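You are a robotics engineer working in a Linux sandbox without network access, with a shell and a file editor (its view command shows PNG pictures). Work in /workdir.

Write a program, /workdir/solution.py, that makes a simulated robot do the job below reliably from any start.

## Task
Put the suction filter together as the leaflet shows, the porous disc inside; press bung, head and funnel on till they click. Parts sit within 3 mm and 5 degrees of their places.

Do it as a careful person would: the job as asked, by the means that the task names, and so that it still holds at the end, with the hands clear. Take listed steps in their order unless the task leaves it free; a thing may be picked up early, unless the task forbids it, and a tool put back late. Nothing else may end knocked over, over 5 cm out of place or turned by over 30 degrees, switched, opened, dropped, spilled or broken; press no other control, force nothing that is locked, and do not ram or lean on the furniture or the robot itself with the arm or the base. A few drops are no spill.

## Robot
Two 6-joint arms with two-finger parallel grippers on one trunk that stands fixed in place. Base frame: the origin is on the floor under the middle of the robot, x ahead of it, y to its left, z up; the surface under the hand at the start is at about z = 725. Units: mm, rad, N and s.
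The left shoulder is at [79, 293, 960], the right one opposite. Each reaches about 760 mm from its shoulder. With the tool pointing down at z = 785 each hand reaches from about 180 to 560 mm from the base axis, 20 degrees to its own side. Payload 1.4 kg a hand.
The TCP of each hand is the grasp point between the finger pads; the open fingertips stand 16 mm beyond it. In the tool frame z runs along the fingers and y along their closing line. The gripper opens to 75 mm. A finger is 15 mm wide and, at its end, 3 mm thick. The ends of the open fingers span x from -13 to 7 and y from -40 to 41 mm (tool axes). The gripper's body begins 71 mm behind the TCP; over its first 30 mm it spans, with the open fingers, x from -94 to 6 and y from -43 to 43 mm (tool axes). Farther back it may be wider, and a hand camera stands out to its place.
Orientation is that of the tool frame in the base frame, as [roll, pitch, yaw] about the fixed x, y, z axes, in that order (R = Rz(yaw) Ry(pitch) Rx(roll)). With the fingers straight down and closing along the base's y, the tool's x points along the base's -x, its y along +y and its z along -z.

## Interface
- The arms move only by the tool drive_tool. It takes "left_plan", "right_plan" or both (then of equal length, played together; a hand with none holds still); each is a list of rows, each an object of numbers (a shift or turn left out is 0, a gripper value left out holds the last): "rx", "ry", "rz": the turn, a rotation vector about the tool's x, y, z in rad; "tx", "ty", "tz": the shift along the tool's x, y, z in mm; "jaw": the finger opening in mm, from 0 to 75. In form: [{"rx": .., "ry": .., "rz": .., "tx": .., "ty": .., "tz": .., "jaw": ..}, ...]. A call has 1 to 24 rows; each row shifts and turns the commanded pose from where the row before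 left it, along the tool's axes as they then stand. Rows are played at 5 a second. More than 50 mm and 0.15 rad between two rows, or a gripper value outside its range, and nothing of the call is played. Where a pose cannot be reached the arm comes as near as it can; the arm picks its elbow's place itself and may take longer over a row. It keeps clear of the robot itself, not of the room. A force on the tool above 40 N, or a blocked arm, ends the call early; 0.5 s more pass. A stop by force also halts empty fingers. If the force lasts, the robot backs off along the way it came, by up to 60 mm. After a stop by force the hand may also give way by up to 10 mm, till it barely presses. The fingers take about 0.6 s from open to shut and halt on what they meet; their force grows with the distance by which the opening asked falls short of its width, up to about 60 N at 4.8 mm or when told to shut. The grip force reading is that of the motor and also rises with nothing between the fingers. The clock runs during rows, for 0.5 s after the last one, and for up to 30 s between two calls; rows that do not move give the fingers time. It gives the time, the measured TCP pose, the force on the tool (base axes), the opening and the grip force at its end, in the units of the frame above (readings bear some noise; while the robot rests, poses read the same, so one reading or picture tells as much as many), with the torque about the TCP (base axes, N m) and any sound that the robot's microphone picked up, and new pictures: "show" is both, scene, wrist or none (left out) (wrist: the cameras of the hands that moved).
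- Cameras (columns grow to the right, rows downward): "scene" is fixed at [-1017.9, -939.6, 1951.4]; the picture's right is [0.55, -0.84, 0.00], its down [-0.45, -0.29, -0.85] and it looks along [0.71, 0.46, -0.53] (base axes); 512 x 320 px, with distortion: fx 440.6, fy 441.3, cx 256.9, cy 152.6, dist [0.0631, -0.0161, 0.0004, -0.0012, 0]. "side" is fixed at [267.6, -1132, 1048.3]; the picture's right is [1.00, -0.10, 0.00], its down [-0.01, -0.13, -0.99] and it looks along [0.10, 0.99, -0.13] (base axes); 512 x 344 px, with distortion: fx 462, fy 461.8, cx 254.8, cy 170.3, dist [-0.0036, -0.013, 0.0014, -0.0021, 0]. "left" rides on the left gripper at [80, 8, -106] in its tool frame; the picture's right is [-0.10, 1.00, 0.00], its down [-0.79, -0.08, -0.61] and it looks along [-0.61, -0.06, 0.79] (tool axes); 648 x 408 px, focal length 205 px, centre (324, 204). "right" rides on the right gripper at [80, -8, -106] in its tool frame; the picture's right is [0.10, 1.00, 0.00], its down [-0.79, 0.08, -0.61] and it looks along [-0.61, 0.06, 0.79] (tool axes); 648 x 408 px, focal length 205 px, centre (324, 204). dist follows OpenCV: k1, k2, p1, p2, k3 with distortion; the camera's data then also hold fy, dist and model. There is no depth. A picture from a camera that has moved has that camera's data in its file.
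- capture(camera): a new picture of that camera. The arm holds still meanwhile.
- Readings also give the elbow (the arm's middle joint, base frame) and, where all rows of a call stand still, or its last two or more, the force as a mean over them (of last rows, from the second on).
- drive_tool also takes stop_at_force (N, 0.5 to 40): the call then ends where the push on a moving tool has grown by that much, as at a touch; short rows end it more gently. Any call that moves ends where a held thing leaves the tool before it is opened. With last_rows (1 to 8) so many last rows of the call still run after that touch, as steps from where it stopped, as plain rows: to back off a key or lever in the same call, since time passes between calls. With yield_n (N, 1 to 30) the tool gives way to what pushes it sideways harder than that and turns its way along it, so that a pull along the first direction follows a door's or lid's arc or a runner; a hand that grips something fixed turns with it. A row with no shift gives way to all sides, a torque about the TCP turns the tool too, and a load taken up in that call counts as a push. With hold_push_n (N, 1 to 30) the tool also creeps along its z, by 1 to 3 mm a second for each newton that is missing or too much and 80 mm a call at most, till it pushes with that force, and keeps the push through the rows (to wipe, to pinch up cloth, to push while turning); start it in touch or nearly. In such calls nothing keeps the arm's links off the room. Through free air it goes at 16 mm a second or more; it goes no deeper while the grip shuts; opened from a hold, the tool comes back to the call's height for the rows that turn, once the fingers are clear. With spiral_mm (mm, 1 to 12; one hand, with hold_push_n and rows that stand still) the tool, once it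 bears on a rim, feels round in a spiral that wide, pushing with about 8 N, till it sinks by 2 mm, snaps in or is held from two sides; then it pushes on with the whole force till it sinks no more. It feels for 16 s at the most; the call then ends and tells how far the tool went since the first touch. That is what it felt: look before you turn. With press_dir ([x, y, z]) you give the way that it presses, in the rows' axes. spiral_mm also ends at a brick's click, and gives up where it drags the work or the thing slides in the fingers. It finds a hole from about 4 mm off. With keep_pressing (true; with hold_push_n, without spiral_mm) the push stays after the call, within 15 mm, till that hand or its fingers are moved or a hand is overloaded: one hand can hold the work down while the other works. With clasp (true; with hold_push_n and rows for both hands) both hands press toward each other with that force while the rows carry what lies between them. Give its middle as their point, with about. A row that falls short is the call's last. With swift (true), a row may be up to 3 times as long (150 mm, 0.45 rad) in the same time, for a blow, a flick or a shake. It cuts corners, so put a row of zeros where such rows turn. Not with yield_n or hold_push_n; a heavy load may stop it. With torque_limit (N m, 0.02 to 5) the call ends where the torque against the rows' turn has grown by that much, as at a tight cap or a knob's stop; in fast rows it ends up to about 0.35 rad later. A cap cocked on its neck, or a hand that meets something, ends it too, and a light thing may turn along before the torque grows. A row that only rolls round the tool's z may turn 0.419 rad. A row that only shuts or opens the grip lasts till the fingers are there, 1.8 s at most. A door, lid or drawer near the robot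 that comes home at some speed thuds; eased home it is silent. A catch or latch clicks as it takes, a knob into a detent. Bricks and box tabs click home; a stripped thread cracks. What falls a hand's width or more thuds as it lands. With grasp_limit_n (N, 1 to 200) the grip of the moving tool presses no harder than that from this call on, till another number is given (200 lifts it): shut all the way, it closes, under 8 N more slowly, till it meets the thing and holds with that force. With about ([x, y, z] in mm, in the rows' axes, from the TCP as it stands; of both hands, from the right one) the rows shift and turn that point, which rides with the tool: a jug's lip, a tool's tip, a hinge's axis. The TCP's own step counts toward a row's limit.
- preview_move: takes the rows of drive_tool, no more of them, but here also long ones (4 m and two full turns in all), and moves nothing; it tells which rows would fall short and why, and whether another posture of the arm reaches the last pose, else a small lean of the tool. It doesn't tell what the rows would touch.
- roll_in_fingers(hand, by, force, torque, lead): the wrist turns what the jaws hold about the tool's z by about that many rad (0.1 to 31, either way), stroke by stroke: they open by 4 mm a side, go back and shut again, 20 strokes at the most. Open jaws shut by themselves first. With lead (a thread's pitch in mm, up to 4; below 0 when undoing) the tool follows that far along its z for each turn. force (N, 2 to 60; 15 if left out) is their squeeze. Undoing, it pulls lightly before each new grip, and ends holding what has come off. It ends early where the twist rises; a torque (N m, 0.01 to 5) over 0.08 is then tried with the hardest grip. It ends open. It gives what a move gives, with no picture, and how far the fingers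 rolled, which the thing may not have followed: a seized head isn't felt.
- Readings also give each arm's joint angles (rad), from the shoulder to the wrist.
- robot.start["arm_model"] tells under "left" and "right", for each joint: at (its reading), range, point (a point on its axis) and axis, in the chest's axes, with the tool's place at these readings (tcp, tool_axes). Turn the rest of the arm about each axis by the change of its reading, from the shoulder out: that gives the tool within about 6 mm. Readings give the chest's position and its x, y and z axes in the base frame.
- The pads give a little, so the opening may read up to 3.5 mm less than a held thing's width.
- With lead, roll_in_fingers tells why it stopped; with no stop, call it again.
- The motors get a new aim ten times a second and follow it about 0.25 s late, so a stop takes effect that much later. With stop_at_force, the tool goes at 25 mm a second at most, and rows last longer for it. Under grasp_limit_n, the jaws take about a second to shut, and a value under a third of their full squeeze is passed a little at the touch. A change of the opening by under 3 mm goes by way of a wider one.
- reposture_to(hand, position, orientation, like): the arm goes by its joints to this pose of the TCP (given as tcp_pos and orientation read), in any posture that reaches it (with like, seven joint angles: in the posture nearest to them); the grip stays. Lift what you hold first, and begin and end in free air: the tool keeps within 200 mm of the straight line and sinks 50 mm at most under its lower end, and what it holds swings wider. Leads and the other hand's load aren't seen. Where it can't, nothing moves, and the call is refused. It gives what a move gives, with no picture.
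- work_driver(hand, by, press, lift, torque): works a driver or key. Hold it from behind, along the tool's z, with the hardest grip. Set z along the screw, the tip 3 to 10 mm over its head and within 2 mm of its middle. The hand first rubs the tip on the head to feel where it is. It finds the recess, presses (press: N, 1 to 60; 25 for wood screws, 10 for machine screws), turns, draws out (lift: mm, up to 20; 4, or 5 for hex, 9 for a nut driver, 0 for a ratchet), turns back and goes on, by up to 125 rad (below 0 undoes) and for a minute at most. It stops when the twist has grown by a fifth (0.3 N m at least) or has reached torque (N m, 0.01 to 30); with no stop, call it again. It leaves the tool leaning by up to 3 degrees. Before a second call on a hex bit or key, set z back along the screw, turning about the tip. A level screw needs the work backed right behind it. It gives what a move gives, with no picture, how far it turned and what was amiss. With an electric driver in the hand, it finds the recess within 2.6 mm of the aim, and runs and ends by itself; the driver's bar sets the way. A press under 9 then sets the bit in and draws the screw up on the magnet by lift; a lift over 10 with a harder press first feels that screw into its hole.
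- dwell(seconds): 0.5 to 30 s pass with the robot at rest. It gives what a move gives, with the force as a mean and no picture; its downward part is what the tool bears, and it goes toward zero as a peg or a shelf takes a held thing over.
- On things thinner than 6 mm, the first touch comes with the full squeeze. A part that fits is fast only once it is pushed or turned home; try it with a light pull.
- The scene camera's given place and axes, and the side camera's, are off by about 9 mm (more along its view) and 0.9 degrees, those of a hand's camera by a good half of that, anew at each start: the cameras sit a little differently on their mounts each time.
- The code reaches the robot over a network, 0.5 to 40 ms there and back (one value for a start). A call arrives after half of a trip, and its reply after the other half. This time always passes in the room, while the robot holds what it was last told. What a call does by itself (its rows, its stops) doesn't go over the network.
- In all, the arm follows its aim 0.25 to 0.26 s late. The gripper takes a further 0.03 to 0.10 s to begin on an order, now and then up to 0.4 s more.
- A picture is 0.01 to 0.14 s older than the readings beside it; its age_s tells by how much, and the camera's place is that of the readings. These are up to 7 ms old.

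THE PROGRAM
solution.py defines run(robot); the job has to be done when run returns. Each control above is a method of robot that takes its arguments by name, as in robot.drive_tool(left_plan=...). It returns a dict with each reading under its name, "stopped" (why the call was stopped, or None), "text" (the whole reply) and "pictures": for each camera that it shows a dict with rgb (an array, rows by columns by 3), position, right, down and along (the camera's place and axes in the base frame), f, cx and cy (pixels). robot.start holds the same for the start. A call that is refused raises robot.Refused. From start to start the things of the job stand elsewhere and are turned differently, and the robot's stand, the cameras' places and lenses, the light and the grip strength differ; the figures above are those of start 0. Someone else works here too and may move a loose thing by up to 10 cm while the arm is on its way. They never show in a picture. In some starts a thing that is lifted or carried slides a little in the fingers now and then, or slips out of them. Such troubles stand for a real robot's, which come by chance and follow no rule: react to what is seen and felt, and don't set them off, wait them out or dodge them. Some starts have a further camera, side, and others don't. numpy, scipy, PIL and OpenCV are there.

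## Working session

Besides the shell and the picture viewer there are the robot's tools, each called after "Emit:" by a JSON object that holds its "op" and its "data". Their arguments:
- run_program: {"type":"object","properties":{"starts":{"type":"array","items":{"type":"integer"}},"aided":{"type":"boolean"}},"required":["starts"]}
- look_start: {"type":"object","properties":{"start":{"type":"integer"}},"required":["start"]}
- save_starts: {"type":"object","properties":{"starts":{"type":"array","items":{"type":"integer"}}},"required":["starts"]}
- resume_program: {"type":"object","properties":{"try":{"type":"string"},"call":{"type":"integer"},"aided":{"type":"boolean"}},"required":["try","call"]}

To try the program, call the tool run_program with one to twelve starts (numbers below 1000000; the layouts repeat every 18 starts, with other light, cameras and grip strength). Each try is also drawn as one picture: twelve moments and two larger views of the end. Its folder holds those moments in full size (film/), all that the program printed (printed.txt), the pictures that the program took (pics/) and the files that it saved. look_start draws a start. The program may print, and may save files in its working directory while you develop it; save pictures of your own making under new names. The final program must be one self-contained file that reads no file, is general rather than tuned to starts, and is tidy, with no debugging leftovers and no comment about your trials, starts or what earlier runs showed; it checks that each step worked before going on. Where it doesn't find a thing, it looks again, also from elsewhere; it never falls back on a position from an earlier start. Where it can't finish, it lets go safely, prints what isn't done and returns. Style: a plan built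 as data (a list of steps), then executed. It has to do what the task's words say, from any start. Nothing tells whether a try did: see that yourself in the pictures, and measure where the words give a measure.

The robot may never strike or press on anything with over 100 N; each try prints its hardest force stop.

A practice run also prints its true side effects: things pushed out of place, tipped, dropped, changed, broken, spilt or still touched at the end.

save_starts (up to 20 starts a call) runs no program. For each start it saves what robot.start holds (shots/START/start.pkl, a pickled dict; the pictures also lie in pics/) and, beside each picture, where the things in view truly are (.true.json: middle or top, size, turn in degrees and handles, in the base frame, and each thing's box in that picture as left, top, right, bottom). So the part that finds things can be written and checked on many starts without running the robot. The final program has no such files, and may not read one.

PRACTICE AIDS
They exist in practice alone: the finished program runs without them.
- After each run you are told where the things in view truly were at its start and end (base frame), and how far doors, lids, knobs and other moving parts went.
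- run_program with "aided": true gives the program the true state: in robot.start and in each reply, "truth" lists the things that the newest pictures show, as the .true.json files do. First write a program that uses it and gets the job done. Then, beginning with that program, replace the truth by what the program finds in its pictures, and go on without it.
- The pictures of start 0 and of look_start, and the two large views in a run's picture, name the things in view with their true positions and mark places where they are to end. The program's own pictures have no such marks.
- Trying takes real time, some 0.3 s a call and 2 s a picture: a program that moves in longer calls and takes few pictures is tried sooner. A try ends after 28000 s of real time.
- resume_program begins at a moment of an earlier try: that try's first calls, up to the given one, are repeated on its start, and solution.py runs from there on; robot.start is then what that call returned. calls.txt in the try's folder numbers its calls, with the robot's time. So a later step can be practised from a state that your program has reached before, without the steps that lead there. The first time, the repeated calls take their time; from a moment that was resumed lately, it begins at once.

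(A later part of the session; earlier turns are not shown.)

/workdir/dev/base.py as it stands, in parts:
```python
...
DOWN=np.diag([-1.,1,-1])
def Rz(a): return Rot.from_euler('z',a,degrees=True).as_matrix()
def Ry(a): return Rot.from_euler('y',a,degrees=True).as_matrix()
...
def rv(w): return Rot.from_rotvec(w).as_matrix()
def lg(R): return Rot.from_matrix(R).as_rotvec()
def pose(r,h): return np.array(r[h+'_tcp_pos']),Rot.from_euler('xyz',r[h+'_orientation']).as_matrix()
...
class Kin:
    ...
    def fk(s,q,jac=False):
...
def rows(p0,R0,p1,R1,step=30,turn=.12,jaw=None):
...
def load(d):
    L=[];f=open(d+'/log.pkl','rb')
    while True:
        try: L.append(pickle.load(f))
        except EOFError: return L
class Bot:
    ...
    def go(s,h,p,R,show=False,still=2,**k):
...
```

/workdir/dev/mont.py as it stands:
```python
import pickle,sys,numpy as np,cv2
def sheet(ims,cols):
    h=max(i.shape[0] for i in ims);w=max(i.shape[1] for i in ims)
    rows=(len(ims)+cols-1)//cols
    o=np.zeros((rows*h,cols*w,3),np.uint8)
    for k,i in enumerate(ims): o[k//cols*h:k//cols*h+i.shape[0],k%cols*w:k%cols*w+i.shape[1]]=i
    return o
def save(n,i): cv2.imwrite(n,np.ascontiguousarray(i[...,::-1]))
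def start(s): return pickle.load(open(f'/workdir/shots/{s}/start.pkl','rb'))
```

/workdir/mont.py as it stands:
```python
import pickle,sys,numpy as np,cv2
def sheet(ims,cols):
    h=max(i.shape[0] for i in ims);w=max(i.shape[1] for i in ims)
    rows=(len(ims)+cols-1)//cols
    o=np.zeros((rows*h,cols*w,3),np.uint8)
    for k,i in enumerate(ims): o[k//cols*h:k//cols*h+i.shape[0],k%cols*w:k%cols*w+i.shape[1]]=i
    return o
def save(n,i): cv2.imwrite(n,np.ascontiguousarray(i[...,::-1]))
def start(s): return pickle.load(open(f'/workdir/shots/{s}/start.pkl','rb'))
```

```bash
cd /workdir; grep -v '^right_\|^chest\|elbow\|grip_\|allow' runs/006_start3/out.txt | sed 's/ 4[0-9][0-9]\.[0-9]\{4,\}//; s/  */ /g' | cut -c1-230; sed -n 22,42p runs/006_start14/out.txt
```

```text
left 3.4 [260. 400. 980.] [ 0. 0.9 -0.6] [ 0.57 -0.46 0.72] [-0.1 -0.45 0.51 -0.6 0.3 0.59] [-1.8, -0.8, -1.4] None
right 5.7 [ 260. -400. 980.] [ 1.2 -1.5 -1.9] [-0.5 0.06 -0.6 ] [-0.03 0.14 0.25 -0.61 0.53 0.54] [-1.1, 0.1, -1.0] None
left 8.8 [520. 400. 800.] [-1.9 0.1 1.2] [ 0.21 0.52 -0.26] [ 0.07 -0.16 -0.18 0.83 0.13 -0.31] [-3.8, -1.5, 0.3] None
SMALL
left 9.6 [520. 400. 800.] [-1.9 0.1 1.2] [ 0.21 0.52 -0.26] [ 0.07 -0.05 -0.18 0.83 0.13 -0.31] [-3.5, -0.6, 0.9] None
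left 10.3 [520. 400. 800.] [-1.8 0.1 1.2] [ 0.21 0.52 -0.26] [ 0.07 -0.05 -0.3 0.83 0.13 -0.31] [-2.5, 0.0, 1.0] None
left 11.0 [520. 400. 800.] [-1.7 0.2 1.2] [ 0.21 0.52 -0.26] [ 0.07 -0.05 -0.3 0.83 0.13 -0.31] [-2.7, -0.3, 1.2] None
left 11.9 [520.12573022 399.86789514 800.64042265] [-1.8 0.3 0.7] [ 0.21 0.52 -0.26] [ 0.05 0. -0.22 0.71 0.12 -0.33] [-2.7, -1.2, -0.2] None
left 12.9 [520.23063034 399.33222576 801.00201771] [-1.4 0.5 0.4] [ 0.21 0.52 -0.26] [ 0.03 0.05 -0.2 0.65 0.2 -0.28] [-1.7, -0.5, -0.2] None
left 13.8 [521.53463038 800.29828247] [-1.7 0.3 0.5] [ 0.22 0.41 -0.15] [ 0.06 -0.14 -0.03 0.55 0.12 -0.2 ] [-3.3, -0.6, 0.9] None
left 14.7 [520.26920891 399.65603226 800.33960845] [-0.8 0.7 0.6] [ 0.22 0.41 -0.15] [ 0.02 0.13 -0.44 0.75 0.11 -0.24] [0.5, 0.6, 0.4] None
left 15.7 [517.94417814 399.4372406 799.0936975 ] [-1. 0.3 -1.1] [ 0.19 0.63 -0.15] [ 0.05 0.37 -0.5 0.79 0.12 -0.21] [1.9, 0.7, -0.3] None
left 16.6 [517.21191078 398.89298162 798.77739735] [-1.6 0.1 -2. ] [ 0.04 0.84 -0.2 ] [ 0.06 0.5 -0.46 0.8 0.22 -0.25] [2.5, 2.0, -0.6] None
left 17.5 [517.62354132 399.93549499 798.64886268] [-2.1 0.3 -2.1] [ 0.06 0.73 -0.14] [ 0.01 0.36 -0.2 0.61 0.15 -0.14] [1.5, 0.9, -0.4] None
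left 18.4 [518.99000479 399.27030031 799.00037275] [-2.2 0.5 -1.5] [ 0.2 0.52 -0.15] [ 0. 0.18 -0.06 0.38 0.1 -0.25] [-1.9, -0.6, 0.2] None
left 19.4 [519.89347497 399.36431261 798.2568735 ] [-2. 0.5 -0.4] [ 0.16 0.45 -0.17] [-0.01 -0.02 0.02 0.38 0.09 -0.26] [-1.3, -0.3, -0.2] None
left 20.3 [518.9717496 398.90658679 798.47706863] [-1. 1. -0.5] [ 0.16 0.45 -0.17] [-0.04 0.19 -0.3 0.49 0.08 -0.29] [-2.5, 0.4, 0.8] None
left 21.2 [517.96213141 398.69741121 798.31784362] [-0.6 1.1 -0.6] [ 0.2 0.52 -0.15] [-0.04 0.31 -0.6 0.67 0.08 -0.29] [1.5, 1.1, -0.2] None
left 22.2 [518.502977 398.91207033 798.67321633] [-1.1 0.9 -1. ] [ 0.2 0.52 -0.15] [-0.03 0.24 -0.39 0.52 0.09 -0.28] [1.6, -0.6, 0.7] None
left 23.1 [517.84914839 398.7824567 799.4571918 ] [-0.9 0.9 -1.9] [ 0.2 0.52 -0.15] [-0.03 0.46 -0.33 0.48 0.09 -0.28] [4.3, 1.2, -0.9] None
left 24.0 [519.34257953 397.52339117 800.97111557] [-0.8 0.5 -2.5] [ 0.13 0.33 -0.2 ] [ 0.06 0.4 -0.06 0.04 0.12 -0.23] [-0.7, -0.2, -1.5] None
PRESS
left 27.0 [520. 400. 760.] [-0.1 1. 1.1] [0.05 0.2 0.04] [-0.05 -0.06 -0.25 0.51 0.13 -0.08] [0.4, -0.7, 1.2] None
 [-0.02, 0.03, 0.01]
left 28.5 [520. 400. 750.] [-0.2 0.2 1.6] [ 0.05 0.2 -0.07] [ 0.06 -0.13 -0.23 0.51 0.13 -0.08] [-1.1, -0.4, 1.6] None
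 [0.03, 0.01, 0.0]
left 29.8 [520. 400. 745.] [-0.1 0.4 1.2] [ 0.05 0.2 -0.07] [ 0.06 -0.07 -0.22 0.49 0.13 -0.08] [-1.2, -0.3, 0.3] None
 [-0.01, 0.04, 0.01]
left 31.2 [520. 400. 740.] [0.2 1.2 2. ] [0.05 0.2 0.04] [-0.05 -0.08 -0.31 0.58 0.13 -0.08] [-0.4, -2.3, 0.9] None
 [-0.01, 0.02, 0.0]
left 32.5 [520. 400. 735.] [-0.3 1. 2.6] [0.03 0.32 0.04] [-0.05 -0.27 -0.37 0.95 0.13 -0.08] [-1.5, 0.0, 4.2] None
 [-0.03, 0.03, -0.01]
left 33.8 [520. 400. 730.] [-0.7 1.1 6.7] [0.03 0.32 0.04] [-0.05 -0.81 -0.29 1.53 0.13 -0.08] [-3.8, -0.9, 13.7] None
 [0.02, 0.09, 0.0]
left 35.2 [520. 400. 725.] [-1.1 0.9 10.2] [ 0.01 0.43 -0.07] [-0.05 -1.43 -0.31 2.28 0.13 -0.08] [-8.1, -1.8, 22.6] None
 [-0.03, 0.08, 0.01]
left 36.5 [520. 400. 720.] [-2.1 0.5 12.1] [-0.08 0.94 -0.07] [-0.05 -1.71 -0.53 3.01 0.13 -0.08] [-12.4, -3.4, 31.6] None
 [-0.02, 0.0, -0.01]
left 37.8 [520. 400. 715.] [-3.5 0. 14.5] [-0.13 1.22 -0.07] [-0.05 -2.05 -0.51 3.73 0.13 -0.08] [-13.5, -2.6, 35.7] None
 [-0.01, 0.03, 0.0]
left 38.7 [520. 400. 710.] [-0.8 0.9 26.2] [ 0.06 0.73 -0.03] [-0.05 -3.61 -0.75 5.02 0.13 -0.08] [-7.1, -1.3, 15.7] stopped in row 2 (left hand): the force on the tool passed its limit at 46 N (the readings are from after the sto
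 [-0.03, 0.01, -0.01]
time: 38.7
left_tcp_pos: [519.2, 400.9, 736.2]
left_orientation: [3.138, 0.424, -2.969]
left_wrist_force: [-7.1, -1.3, 15.7]
left_ft_torque: [-0.03, 0.01, -0.01]
left_joint angles: [-0.218, 0.846, 0.0, 1.66, 0.211, 1.555, -0.04]
stops so far: 1, the hardest at 46 N
stopped in row 2 (left hand): the force on the tool passed its limit at 46 N (the readings are from after the stop); the commanded pose is now the measured one
left 40.2 [520. 400. 800.] [-2.8 -0.4 -9.7] [-0. 0.48 -0.07] [ 0.07 0.93 0.68 -1.17 0.13 -0.08] [0.3, 1.1, -2.0] None
STOP
time: 43.5
left_tcp_pos: [515.5, 399.5, 738.2]
left_orientation: [3.14, 0.421, -2.969]
left_wrist_force: [0.9, 0.4, 3.8]
left_ft_torque: [-0.06, 0.05, -0.02]
left_joint angles: [-0.216, 0.831, 0.0, 1.679, 0.209, 1.555, -0.04]
stops so far: 1, the hardest at 46 N
stopped in row 14 (left hand): the force on the tool changed by as much as was asked; the commanded pose now lies on the row's line, as far along as the tool got
left 45.0 [520. 400. 800.] [ 1. -0.1 -3. ] [ 0.2 -0.06 -0.08] [ 0.12 0.47 -0.01 -0.54 0.13 -0.08] [0.7, -0.4, -1.0] None
left 46.4 [520. 400. 750.] [1.1 0. 1. ] [ 0.1 -0.08 -0.13] [ 0.06 -0.02 -0.12 0.11 0.01 -0.08] [0.0, -0.3, 1.3] None
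time: 49.9
left_tcp_pos: [519.3, 400.0, 735.4]
left_orientation: [3.138, 0.428, -2.971]
left_wrist_force: [-9.3, -2.3, 23.2]
left_mean force: [-6.9, -1.06, 18.04]
left_ft_torque: [-0.03, 0.03, -0.04]
left_joint angles: [-0.216, 0.846, 0.0, 1.665, 0.202, 1.555, -0.04]
stops so far: 1, the hardest at 46 N
time: 51.0
left_tcp_pos: [519.3, 400.0, 735.4]
left_orientation: [3.138, 0.428, -2.971]
left_wrist_force: [-10.2, -2.0, 22.6]
left_mean force: [-9.8, -1.87, 23.47]
left_ft_torque: [0.01, 0.01, -0.01]
left_joint angles: [-0.216, 0.846, 0.0, 1.665, 0.202, 1.555, -0.04]
stops so far: 1, the hardest at 46 N
left 52.6 [520. 400. 800.] [ 2.9 1.6 -10. ] [ 0.19 -1.23 -0.01] [-0.05 0.93 1.31 -3.46 -0.04 -0.08] [3.7, 0.3, -1.8] None
SELF
0 0 180 0.0 left hand would fall short: row 4, 5 (row 4: the arm would meet the robot's body; short by 45.0 mm and 0.052 rad; no clear posture reaches the last pose from here; it does with the tool turned by [0.0, 0.524, 0.0] rad 
0 0 210 0.0 left hand would fall short: row 4, 5 (row 4: the arm would meet the robot's body; short by 6.0 mm and 0.0 rad; no clear posture reaches the last pose from here; it does with the tool turned by [-0.367, 0.367, 0.0] rad 
0 0 240 0.0 left hand would fall short: row 5 (row 5: the arm would meet the robot's body; short by 49.0 mm and 0.052 rad; no clear posture reaches the last pose from here; it does with the tool turned by [-0.192, 0.192, 0.0] rad 
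0 -45 180 0.0 left hand would fall short: row 4, 5 (row 4: the arm would meet the robot's body; short by 19.0 mm and 0.035 rad; no clear posture reaches the last pose from here; it does with the tool turned by [0.0, 0.524, 0.0] ra
0 -45 210 0.0 left hand would fall short: row 5 (row 5: the arm would meet the robot's body; short by 59.0 mm and 0.14 rad; no clear posture reaches the last pose from here; it does with the tool turned by [0.0, 0.262, 0.0] rad ab
0 -45 240 0.0 every row is in reach
0 -90 180 0.0 left hand would fall short: row 5 (row 5: the arm would meet the robot's body; short by 28.0 mm and 0.105 rad; no clear posture reaches the last pose from here; it does with the tool turned by [0.0, 0.524, 0.0] rad a
0 -90 210 0.0 every row is in reach
0 -90 240 0.0 every row is in reach
15 0 180 0.0 left hand would fall short: row 4, 5 (row 4: the arm would meet the robot's body; short by 71.0 mm and 0.035 rad; no clear posture reaches the last pose from here)
15 0 210 0.0 left hand would fall short: row 4, 5 (row 4: the arm would meet the robot's body; short by 37.0 mm and 0.017 rad; no clear posture reaches the last pose from here)
15 0 240 0.0 left hand would fall short: row 5 (row 5: the arm would meet the robot's body; short by 87.0 mm and 0.035 rad; no clear posture reaches the last pose from here; it does with the tool turned by [0.0, 0.524, 0.0] rad ab
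15 -45 180 0.0 left hand would fall short: row 4, 5 (row 4: the arm would meet the robot's body; short by 48.0 mm and 0.105 rad; no clear posture reaches the last pose from here)
15 -45 210 0.0 left hand would fall short: row 5 (row 5: the arm would meet the robot's body; short by 95.0 mm and 0.209 rad; no clear posture reaches the last pose from here; it does with the tool turned by [-0.349, 0.349, -0.14]
15 -45 240 0.0 left hand would fall short: row 5 (row 5: the arm would meet the robot's body; short by 35.0 mm and 0.07 rad; no clear posture reaches the last pose from here; it does with the tool turned by [-0.175, 0.175, -0.07] 
15 -90 180 0.0 left hand would fall short: row 5 (row 5: the arm would meet the robot's body; short by 30.0 mm and 0.105 rad; no clear posture reaches the last pose from here; it does with the tool turned by [0.0, 0.506, -0.14] ra
15 -90 210 0.0 every row is in reach
15 -90 240 0.0 every row is in reach
30 0 180 0.0 left hand would fall short: row 4, 5 (row 4: the arm would meet the robot's body; short by 88.0 mm and 0.035 rad; no clear posture reaches the last pose from here)
30 0 210 0.0 left hand would fall short: row 4, 5 (row 4: the arm would meet the robot's body; short by 56.0 mm and 0.017 rad; no clear posture reaches the last pose from here)
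30 0 240 0.0 left hand would fall short: row 4, 5 (row 4: the arm would meet the robot's body; short by 22.0 mm and 0.017 rad; no clear posture reaches the last pose from here)
30 -45 180 0.0 left hand would fall short: row 4, 5 (row 4: the arm would meet the robot's body; short by 67.0 mm and 0.14 rad; no clear posture reaches the last pose from here)
30 -45 210 0.0 left hand would fall short: row 4, 5 (row 4: the arm would meet the robot's body; short by 26.0 mm and 0.052 rad; no clear posture reaches the last pose from here; it does with the tool turned by [-0.314, 0.314, -0.
30 -45 240 0.0 left hand would fall short: row 5 (row 5: the arm would meet the robot's body; short by 64.0 mm and 0.14 rad; no clear posture reaches the last pose from here; it does with the tool turned by [-0.157, 0.157, -0.14] 
30 -90 180 0.0 left hand would fall short: row 5 (row 5: the arm would meet the robot's body; short by 31.0 mm and 0.105 rad; no clear posture reaches the last pose from here; it does with the tool turned by [0.0, 0.454, -0.262] r
30 -90 210 0.0 every row is in reach
30 -90 240 0.0 every row is in reach
{'stopped': None, 'text': 'every row is in reach', 'every row is in reach': '', 'pictures': {}}
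PRESS
left 27.2 [520. 400. 760.] [-0.6  1.   2.9] [0.29 0.01 0.25] [-0.07 -0.45  0.    0.47  0.35  0.01] [0.2, 0.0, 1.5] None
       [0.0, 0.03, -0.01]
left 28.7 [520. 400. 750.] [0.1 0.5 2.8] [0.29 0.01 0.14] [ 0.04 -0.41 -0.16  0.53  0.35  0.01] [0.1, -0.1, 1.5] None
       [0.01, 0.03, -0.04]
left 30.0 [520. 400. 745.] [-0.4  1.4  2.6] [0.27 0.13 0.25] [-0.07 -0.4  -0.09  0.51  0.35  0.01] [0.3, -1.2, 2.7] None
       [0.05, 0.01, 0.0]
left 31.4 [520. 400. 740.] [-0.8  1.   5.2] [0.25 0.24 0.25] [-0.07 -0.7  -0.17  1.    0.35  0.01] [-4.5, -1.5, 10.0] None
       [-0.02, 0.05, -0.01]
left 32.7 [520. 400. 735.] [-1.1  1.   8.5] [0.23 0.35 0.2 ] [-0.07 -1.17 -0.29  1.77  0.35  0.01] [-5.5, -1.6, 20.8] None
       [-0.02, 0.18, 0.01]
left 34.0 [520. 400. 730.] [-1.3  1.4 12.2] [0.12 0.39 0.15] [-0.07 -1.72 -0.33  2.41  0.23  0.01] [-8.5, -1.5, 29.3] None
       [-0.05, 0.2, -0.01]
left 35.4 [520. 400. 725.] [-3.7  1.1 11.9] [-0.03  1.24  0.2 ] [-0.07 -1.64 -0.59  3.39  0.23  0.01] [-11.2, -2.4, 33.6] None
       [-0.03, 0.19, 0.03]
left 36.4 [520. 400. 720.] [-0.8  1.3 24. ] [0.08 0.62 0.2 ] [-0.07 -3.19 -0.85  4.69  0.23  0.01] [-5.0, -1.4, 15.5] stopped in row 3 (left hand): the force on the tool passed its limit at 41 N (the readings are from after the stop); the commanded pose is now the measured one
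       [-0.01, 0.09, 0.02]
time: 36.4
left_tcp_pos: [519.2, 401.3, 744.0]
left_orientation: [3.138, 0.426, -2.965]
left_wrist_force: [-5.0, -1.4, 15.5]
```

```bash
cd /workdir/dev; cat > stiff.py <<'E'
from vis0 import *
np.set_printoptions(suppress=True,linewidth=200)
for d in ('006_start3','006_start14','003_start0','003_start11','004_start13'):
    L=load('../runs/'+d); st=L[0][2]
    for h in ('left','right'):
        k=Kin(st,h); p,R=pose(st,h); A=[];B=[]
        for n,kw,r in L[1:]:
            if r['stopped'] or 'short' in r['text']: break
            if h+'_plan' not in kw: continue
            for row in kw[h+'_plan']:
                p=p+R@[row.get(a,0) for a in ('tx','ty','tz')]; R=R@rv([row.get(a,0) for a in ('rx','ry','rz')])
            a,Q=pose(r,h); q=np.array(r[h+'_joint angles'])[J]; Jm=k.fk(q,True)[2]
            A.append(np.linalg.solve(Jm,np.r_[a-p,lg(Q@R.T)])); B.append(Jm.T@np.r_[np.array(r.get(h+'_mean force',r[h+'_wrist_force']))/1000,r[h+'_ft_torque']])
        A=np.array(A);B=np.array(B)
        if len(A)<10: continue
        print(d,h,len(A),np.array([np.polyfit(A[:,i],B[:,i],1)[0] for i in range(6)]).round(1),np.array([np.corrcoef(A[:,i],B[:,i])[0,1] for i in range(6)]).round(2),np.degrees(A.std(0)).round(2))
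for d in ('003_start3','004_start3','004_start11','002_start0'):
    try: L=load('../runs/'+d)
    except: continue
    if d[:3]=='002': continue
    for n,kw,r in L[1:]:
        if 'short' in r['text']: print(d,r['stopped'],r['text'].split('\n')[-1],[k for k in r if 'short' in k])
E
python3 stiff.py
```

```text
006_start3 left 28 [-20.7 310.4 182.1  18.    9.1   3.8] [-0.09  0.92  0.69  0.51  0.16  0.32] [0.05 0.58 0.25 0.88 0.08 0.18]
006_start14 left 26 [-11.5 303.5  99.6   8.3  -1.    2. ] [-0.06  0.91  0.33  0.25 -0.02  0.08] [0.06 0.57 0.25 0.77 0.06 0.09]
003_start0 left 34 [ -5.  -14.7  55.3 -19.6   6.1   2.9] [-0.09 -0.38  0.57 -0.32  0.82  0.44] [0.14 0.39 0.44 0.54 0.52 0.56]
003_start0 right 34 [-13.7 -34.7  40.8 -40.4   4.6   0.9] [-0.24 -0.59  0.27 -0.52  0.63  0.11] [0.12 0.29 0.33 0.52 0.44 0.51]
003_start11 left 34 [ 15.1 -30.6  27.3 -24.4   4.6   2.7] [ 0.29 -0.63  0.2  -0.34  0.54  0.38] [0.14 0.3  0.33 0.47 0.38 0.56]
003_start11 right 34 [ 15.1 -14.3  38.5 -31.6   5.    0.7] [ 0.27 -0.34  0.41 -0.45  0.61  0.11] [0.13 0.35 0.42 0.44 0.42 0.58]
004_start13 left 21 [ -0.2 -31.1  28.4 -16.2   3.2   0.5] [-0.   -0.62  0.25 -0.28  0.6   0.11] [0.1  0.27 0.37 0.6  0.48 0.47]
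004_start3 None chest axes: [[1.0, 0.0, 0.0], [0.0, 1.0, 0.0], [0.0, 0.0, 1.0]] []
004_start3 None chest axes: [[1.0, 0.0, 0.0], [0.0, 1.0, 0.0], [0.0, 0.0, 1.0]] []
004_start3 None chest axes: [[1.0, 0.0, 0.0], [0.0, 1.0, 0.0], [0.0, 0.0, 1.0]] []
004_start3 None chest axes: [[1.0, 0.0, 0.0], [0.0, 1.0, 0.0], [0.0, 0.0, 1.0]] []
004_start11 None chest axes: [[1.0, 0.0, 0.0], [0.0, 1.0, 0.0], [0.0, 0.0, 1.0]] []
004_start11 None chest axes: [[1.0, 0.0, 0.0], [0.0, 1.0, 0.0], [0.0, 0.0, 1.0]] []
004_start11 None chest axes: [[1.0, 0.0, 0.0], [0.0, 1.0, 0.0], [0.0, 0.0, 1.0]] []
```

```bash
cd /workdir/dev; python3 -c "
from vis0 import *
for d in ('004_start3','004_start11'):
    for n,kw,r in load('../runs/'+d)[1:]:
        if 'short' in r['text']: print([l for l in r['text'].split('\n') if 'short' in l],[k for k in r if k[:5] not in ('left_','right','chest')])
"; cd ..; cat > solution.py <<'E'
import sys; sys.path.insert(0,'/workdir/dev')
from base import *
def run(robot):
    sys.stdout=open('out.txt','w',1)
    b=Bot(robot)
    b.go('left',[260,400,980],Rz(20)@DOWN); b.go('right',[260,-400,980],Rz(-20)@DOWN)
    h='left'
    b.go(h,[400,100,900],Rz(-30)@Ry(-10)@DOWN)
    O=[]
    for y,z,t,yaw in [(100,745,t,yaw) for t in (-30,0,25) for yaw in (30,0,-30,-60,-90,-120)]+[(100,z,0,0) for z in (700,780,820,860,900)]+[(y,745,0,0) for y in (0,200,300,400)]+[(100,745,45,0),(100,745,45,-135),(100,745,-30,-140)]:
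        R1=Rz(yaw)@Ry(-t)@DOWN; p1=np.array([310,y,z])
        lo,hi=110,310
        for it in range(2):
            xs=np.linspace(hi,lo,11)[1:]
            rs=rows(*b.cmd[h],np.array([hi,y,z]),R1,step=60,turn=.25); n=len(rs)
            rs+=rows(np.array([hi,y,z]),R1,np.array([lo,y,z]),R1,step=(hi-lo)/10+1e-6)
            o=b.robot.preview_move(left_plan=rs)['text']
            import re
            m=re.search(r'short: row ([\d, ]+)',o)
            if not m: hi=lo; break
            k=[int(a)-n for a in m.group(1).split(',') if int(a)>n]
            if not k: hi=lo; break
            hi,lo=xs[k[0]-1]+(hi-lo)/10,xs[k[0]-1]
        print(y,z,t,yaw,hi,o[o.find('('):][:60]); O.append((y,z,t,yaw,hi,o))
    pickle.dump(O,open('self.pkl','wb'))
E
```

```text
["left hand out of reach, approached as far as the arm can: row 3 (row 3: the arm would meet the robot's body; short by 6.0 mm and 0.105 rad)"] ['stopped', 'text', 'time', 'left hand out of reach, approached as far as the arm can', "left joints allow a turn about the tool's z of", 'truth', 'pictures']
['left hand out of reach, approached as far as the arm can: row 16 (row 16: the arm would meet the other arm; short by 5.0 mm and 0.035 rad)'] ['stopped', 'text', 'time', 'left hand out of reach, approached as far as the arm can', "left joints allow a turn about the tool's z of", 'truth', 'pictures']
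['left hand out of reach, approached as far as the arm can: row 1 (row 1: the arm would meet the other arm; short by 16.0 mm and 0.105 rad)'] ['stopped', 'text', 'time', 'left hand out of reach, approached as far as the arm can', "left joints allow a turn about the tool's z of", 'truth', 'pictures']
['left hand out of reach, approached as far as the arm can: row 1 (row 1: the arm would meet the other arm; short by 15.0 mm and 0.105 rad)'] ['stopped', 'text', 'time', 'left hand out of reach, approached as far as the arm can', "left joints allow a turn about the tool's z of", 'truth', 'pictures']
["left hand out of reach, approached as far as the arm can: row 5 (row 5: the arm would meet the robot's body; short by 6.0 mm and 0.105 rad)"] ['stopped', 'text', 'time', 'left hand out of reach, approached as far as the arm can', "left joints allow a turn about the tool's z of", 'truth', 'pictures']
["left hand out of reach, approached as far as the arm can: row 10 (row 10: the arm can't take that pose from this posture; short by 6.0 mm and 0.017 rad)"] ['stopped', 'text', 'time', 'left hand out of reach, approached as far as the arm can', "left joints allow a turn about the tool's z of", 'truth', 'pictures']
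["left hand out of reach, approached as far as the arm can: row 1 (row 1: the arm can't take that pose from this posture; short by 19.0 mm and 0.052 rad)"] ['stopped', 'text', 'time', 'left hand out of reach, approached as far as the arm can', "left joints allow a turn about the tool's z of", 'truth', 'pictures']
```

Emit:
{"op": "run_program", "data": {"starts": [3], "aided": true}}

```text
start 3: the program ran to its end; ended at 10 s after 62 calls; force stops 0; side effects: none; picture: runs/007_start3/film.png
truly, at the start (base frame, mm): porous disc middle [233.0, 133.0, 731.0], turned 70.0 degrees; funnel lid middle [315.0, -282.0, 747.0], turned 150.0 degrees; rubber bung middle [400.0, 55.0, 747.0], turned 158.0 degrees; filter head middle [455.0, -230.0, 761.0], turned -164.0 degrees; filter funnel middle [226.0, -75.0, 762.0], turned 8.0 degrees; suction foot middle [407.0, -60.0, 762.0], turned -90.0 degrees; filter set board middle [380.0, -60.0, 743.0], turned -90.0 degrees; suction filter leaflet middle [658.0, -128.0, 858.0], turned -87.0 degrees
truly, at the end (base frame, mm): porous disc middle [233.0, 133.0, 731.0], turned 70.0 degrees; funnel lid middle [315.0, -282.0, 747.0], turned 150.0 degrees; rubber bung middle [400.0, 55.0, 747.0], turned 158.0 degrees; filter head middle [455.0, -230.0, 761.0], turned -164.0 degrees; filter funnel middle [226.0, -75.0, 762.0], turned 8.0 degrees; suction foot middle [407.0, -60.0, 762.0], turned -90.0 degrees; filter set board middle [380.0, -60.0, 743.0], turned -90.0 degrees; folded teal t-shirt middle [374.0, -619.0, 754.0], turned -89.0 degrees; folded teal t-shirt middle [391.0, -614.0, 734.0], turned -91.0 degrees; suction filter leaflet middle [658.0, -128.0, 858.0], turned -87.0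 degrees
```

```bash
cd /workdir; cat $(ls -d runs/* | tail -1)/out.txt
```

```text
left 3.4 [260. 400. 980.] [ 0.1  1.4 -0.7] [ 0.53 -0.35  0.49] [-0.1  -0.34  0.39 -0.6   0.3   0.41] [-1.8, -0.8, -1.4] None
right 5.7 [ 260. -400.  980.] [ 1.  -2.  -2.3] [-0.47 -0.01 -0.49] [-0.26  0.14  0.37 -0.73  0.3   0.37] [0.0, -0.5, -0.9] None
left 9.0 [400. 100. 900.] [-1.2 -0.8  1.7] [-0.46  0.17  0.43] [-0.01 -0.32  0.14  0.07 -0.35  0.49] [-3.6, 0.9, -0.9] None
100 745 -30 30 174.0 (row 14: the arm would meet the robot's body; short by 3.0 m
100 745 -30 0 140.0 (row 11: the arm would meet the robot's body; short by 5.0 m
100 745 -30 -30 174.0 (row 14: the arm would meet the robot's body; short by 5.0 m
100 745 -30 -60 204.0 (row 9: the arm would meet the robot's body; short by 5.0 mm
100 745 -30 -90 224.0 (row 9: the arm would meet the robot's body; short by 5.0 mm
100 745 -30 -120 248.0 (row 9: the arm would meet the robot's body; short by 4.0 mm
100 745 0 30 250.0 (row 6: the arm would meet the robot's body; short by 4.0 mm
100 745 0 0 256.0 (row 12: the arm would meet the robot's body; short by 5.0 m
100 745 0 -30 244.0 (row 8: the arm would meet the robot's body; short by 4.0 mm
100 745 0 -60 218.0 (row 11: the arm would meet the robot's body; short by 5.0 m
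100 745 0 -90 226.0 (row 8: the arm would meet the robot's body; short by 3.0 mm
100 745 0 -120 262.0 (row 12: the arm would meet the robot's body; short by 4.0 m
100 745 25 30 296.0 (row 13: the arm would meet the robot's body; short by 4.0 m
100 745 25 0 306.0 (row 6: the arm would meet the robot's body; short by 4.0 mm
100 745 25 -30 270.0 h
100 745 25 -60 234.0 (row 13: the arm would meet the robot's body; short by 3.0 m
100 745 25 -90 226.0 (row 8: the arm would meet the robot's body; short by 3.0 mm
100 745 25 -120 246.0 (row 10: the arm would meet the robot's body; short by 4.0 m
100 700 0 0 264.0 (row 8: the arm would meet the robot's body; short by 4.0 mm
100 780 0 0 170.0 (row 6: the arm would meet the robot's body; short by 3.0 mm
100 820 0 0 150.0 h
100 860 0 0 168.0 (row 6: the arm would meet the robot's body; short by 5.0 mm
100 900 0 0 110 h
0 745 0 0 256.0 (row 12: the arm would meet the robot's body; short by 4.0 m
200 745 0 0 256.0 (row 12: the arm would meet the robot's body; short by 4.0 m
300 745 0 0 256.0 (row 13: the arm would meet the robot's body; short by 4.0 m
400 745 0 0 256.0 (row 15: the arm would meet the robot's body; short by 4.0 m
100 745 45 0 310.0 (row 4: the arm would meet the robot's body; short by 19.0 m
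100 745 45 -135 224.0 (row 12: the arm would meet the robot's body; short by 5.0 m
100 745 -30 -140 280.0 (row 15: the arm would meet the robot's body; short by 5.0 m
```

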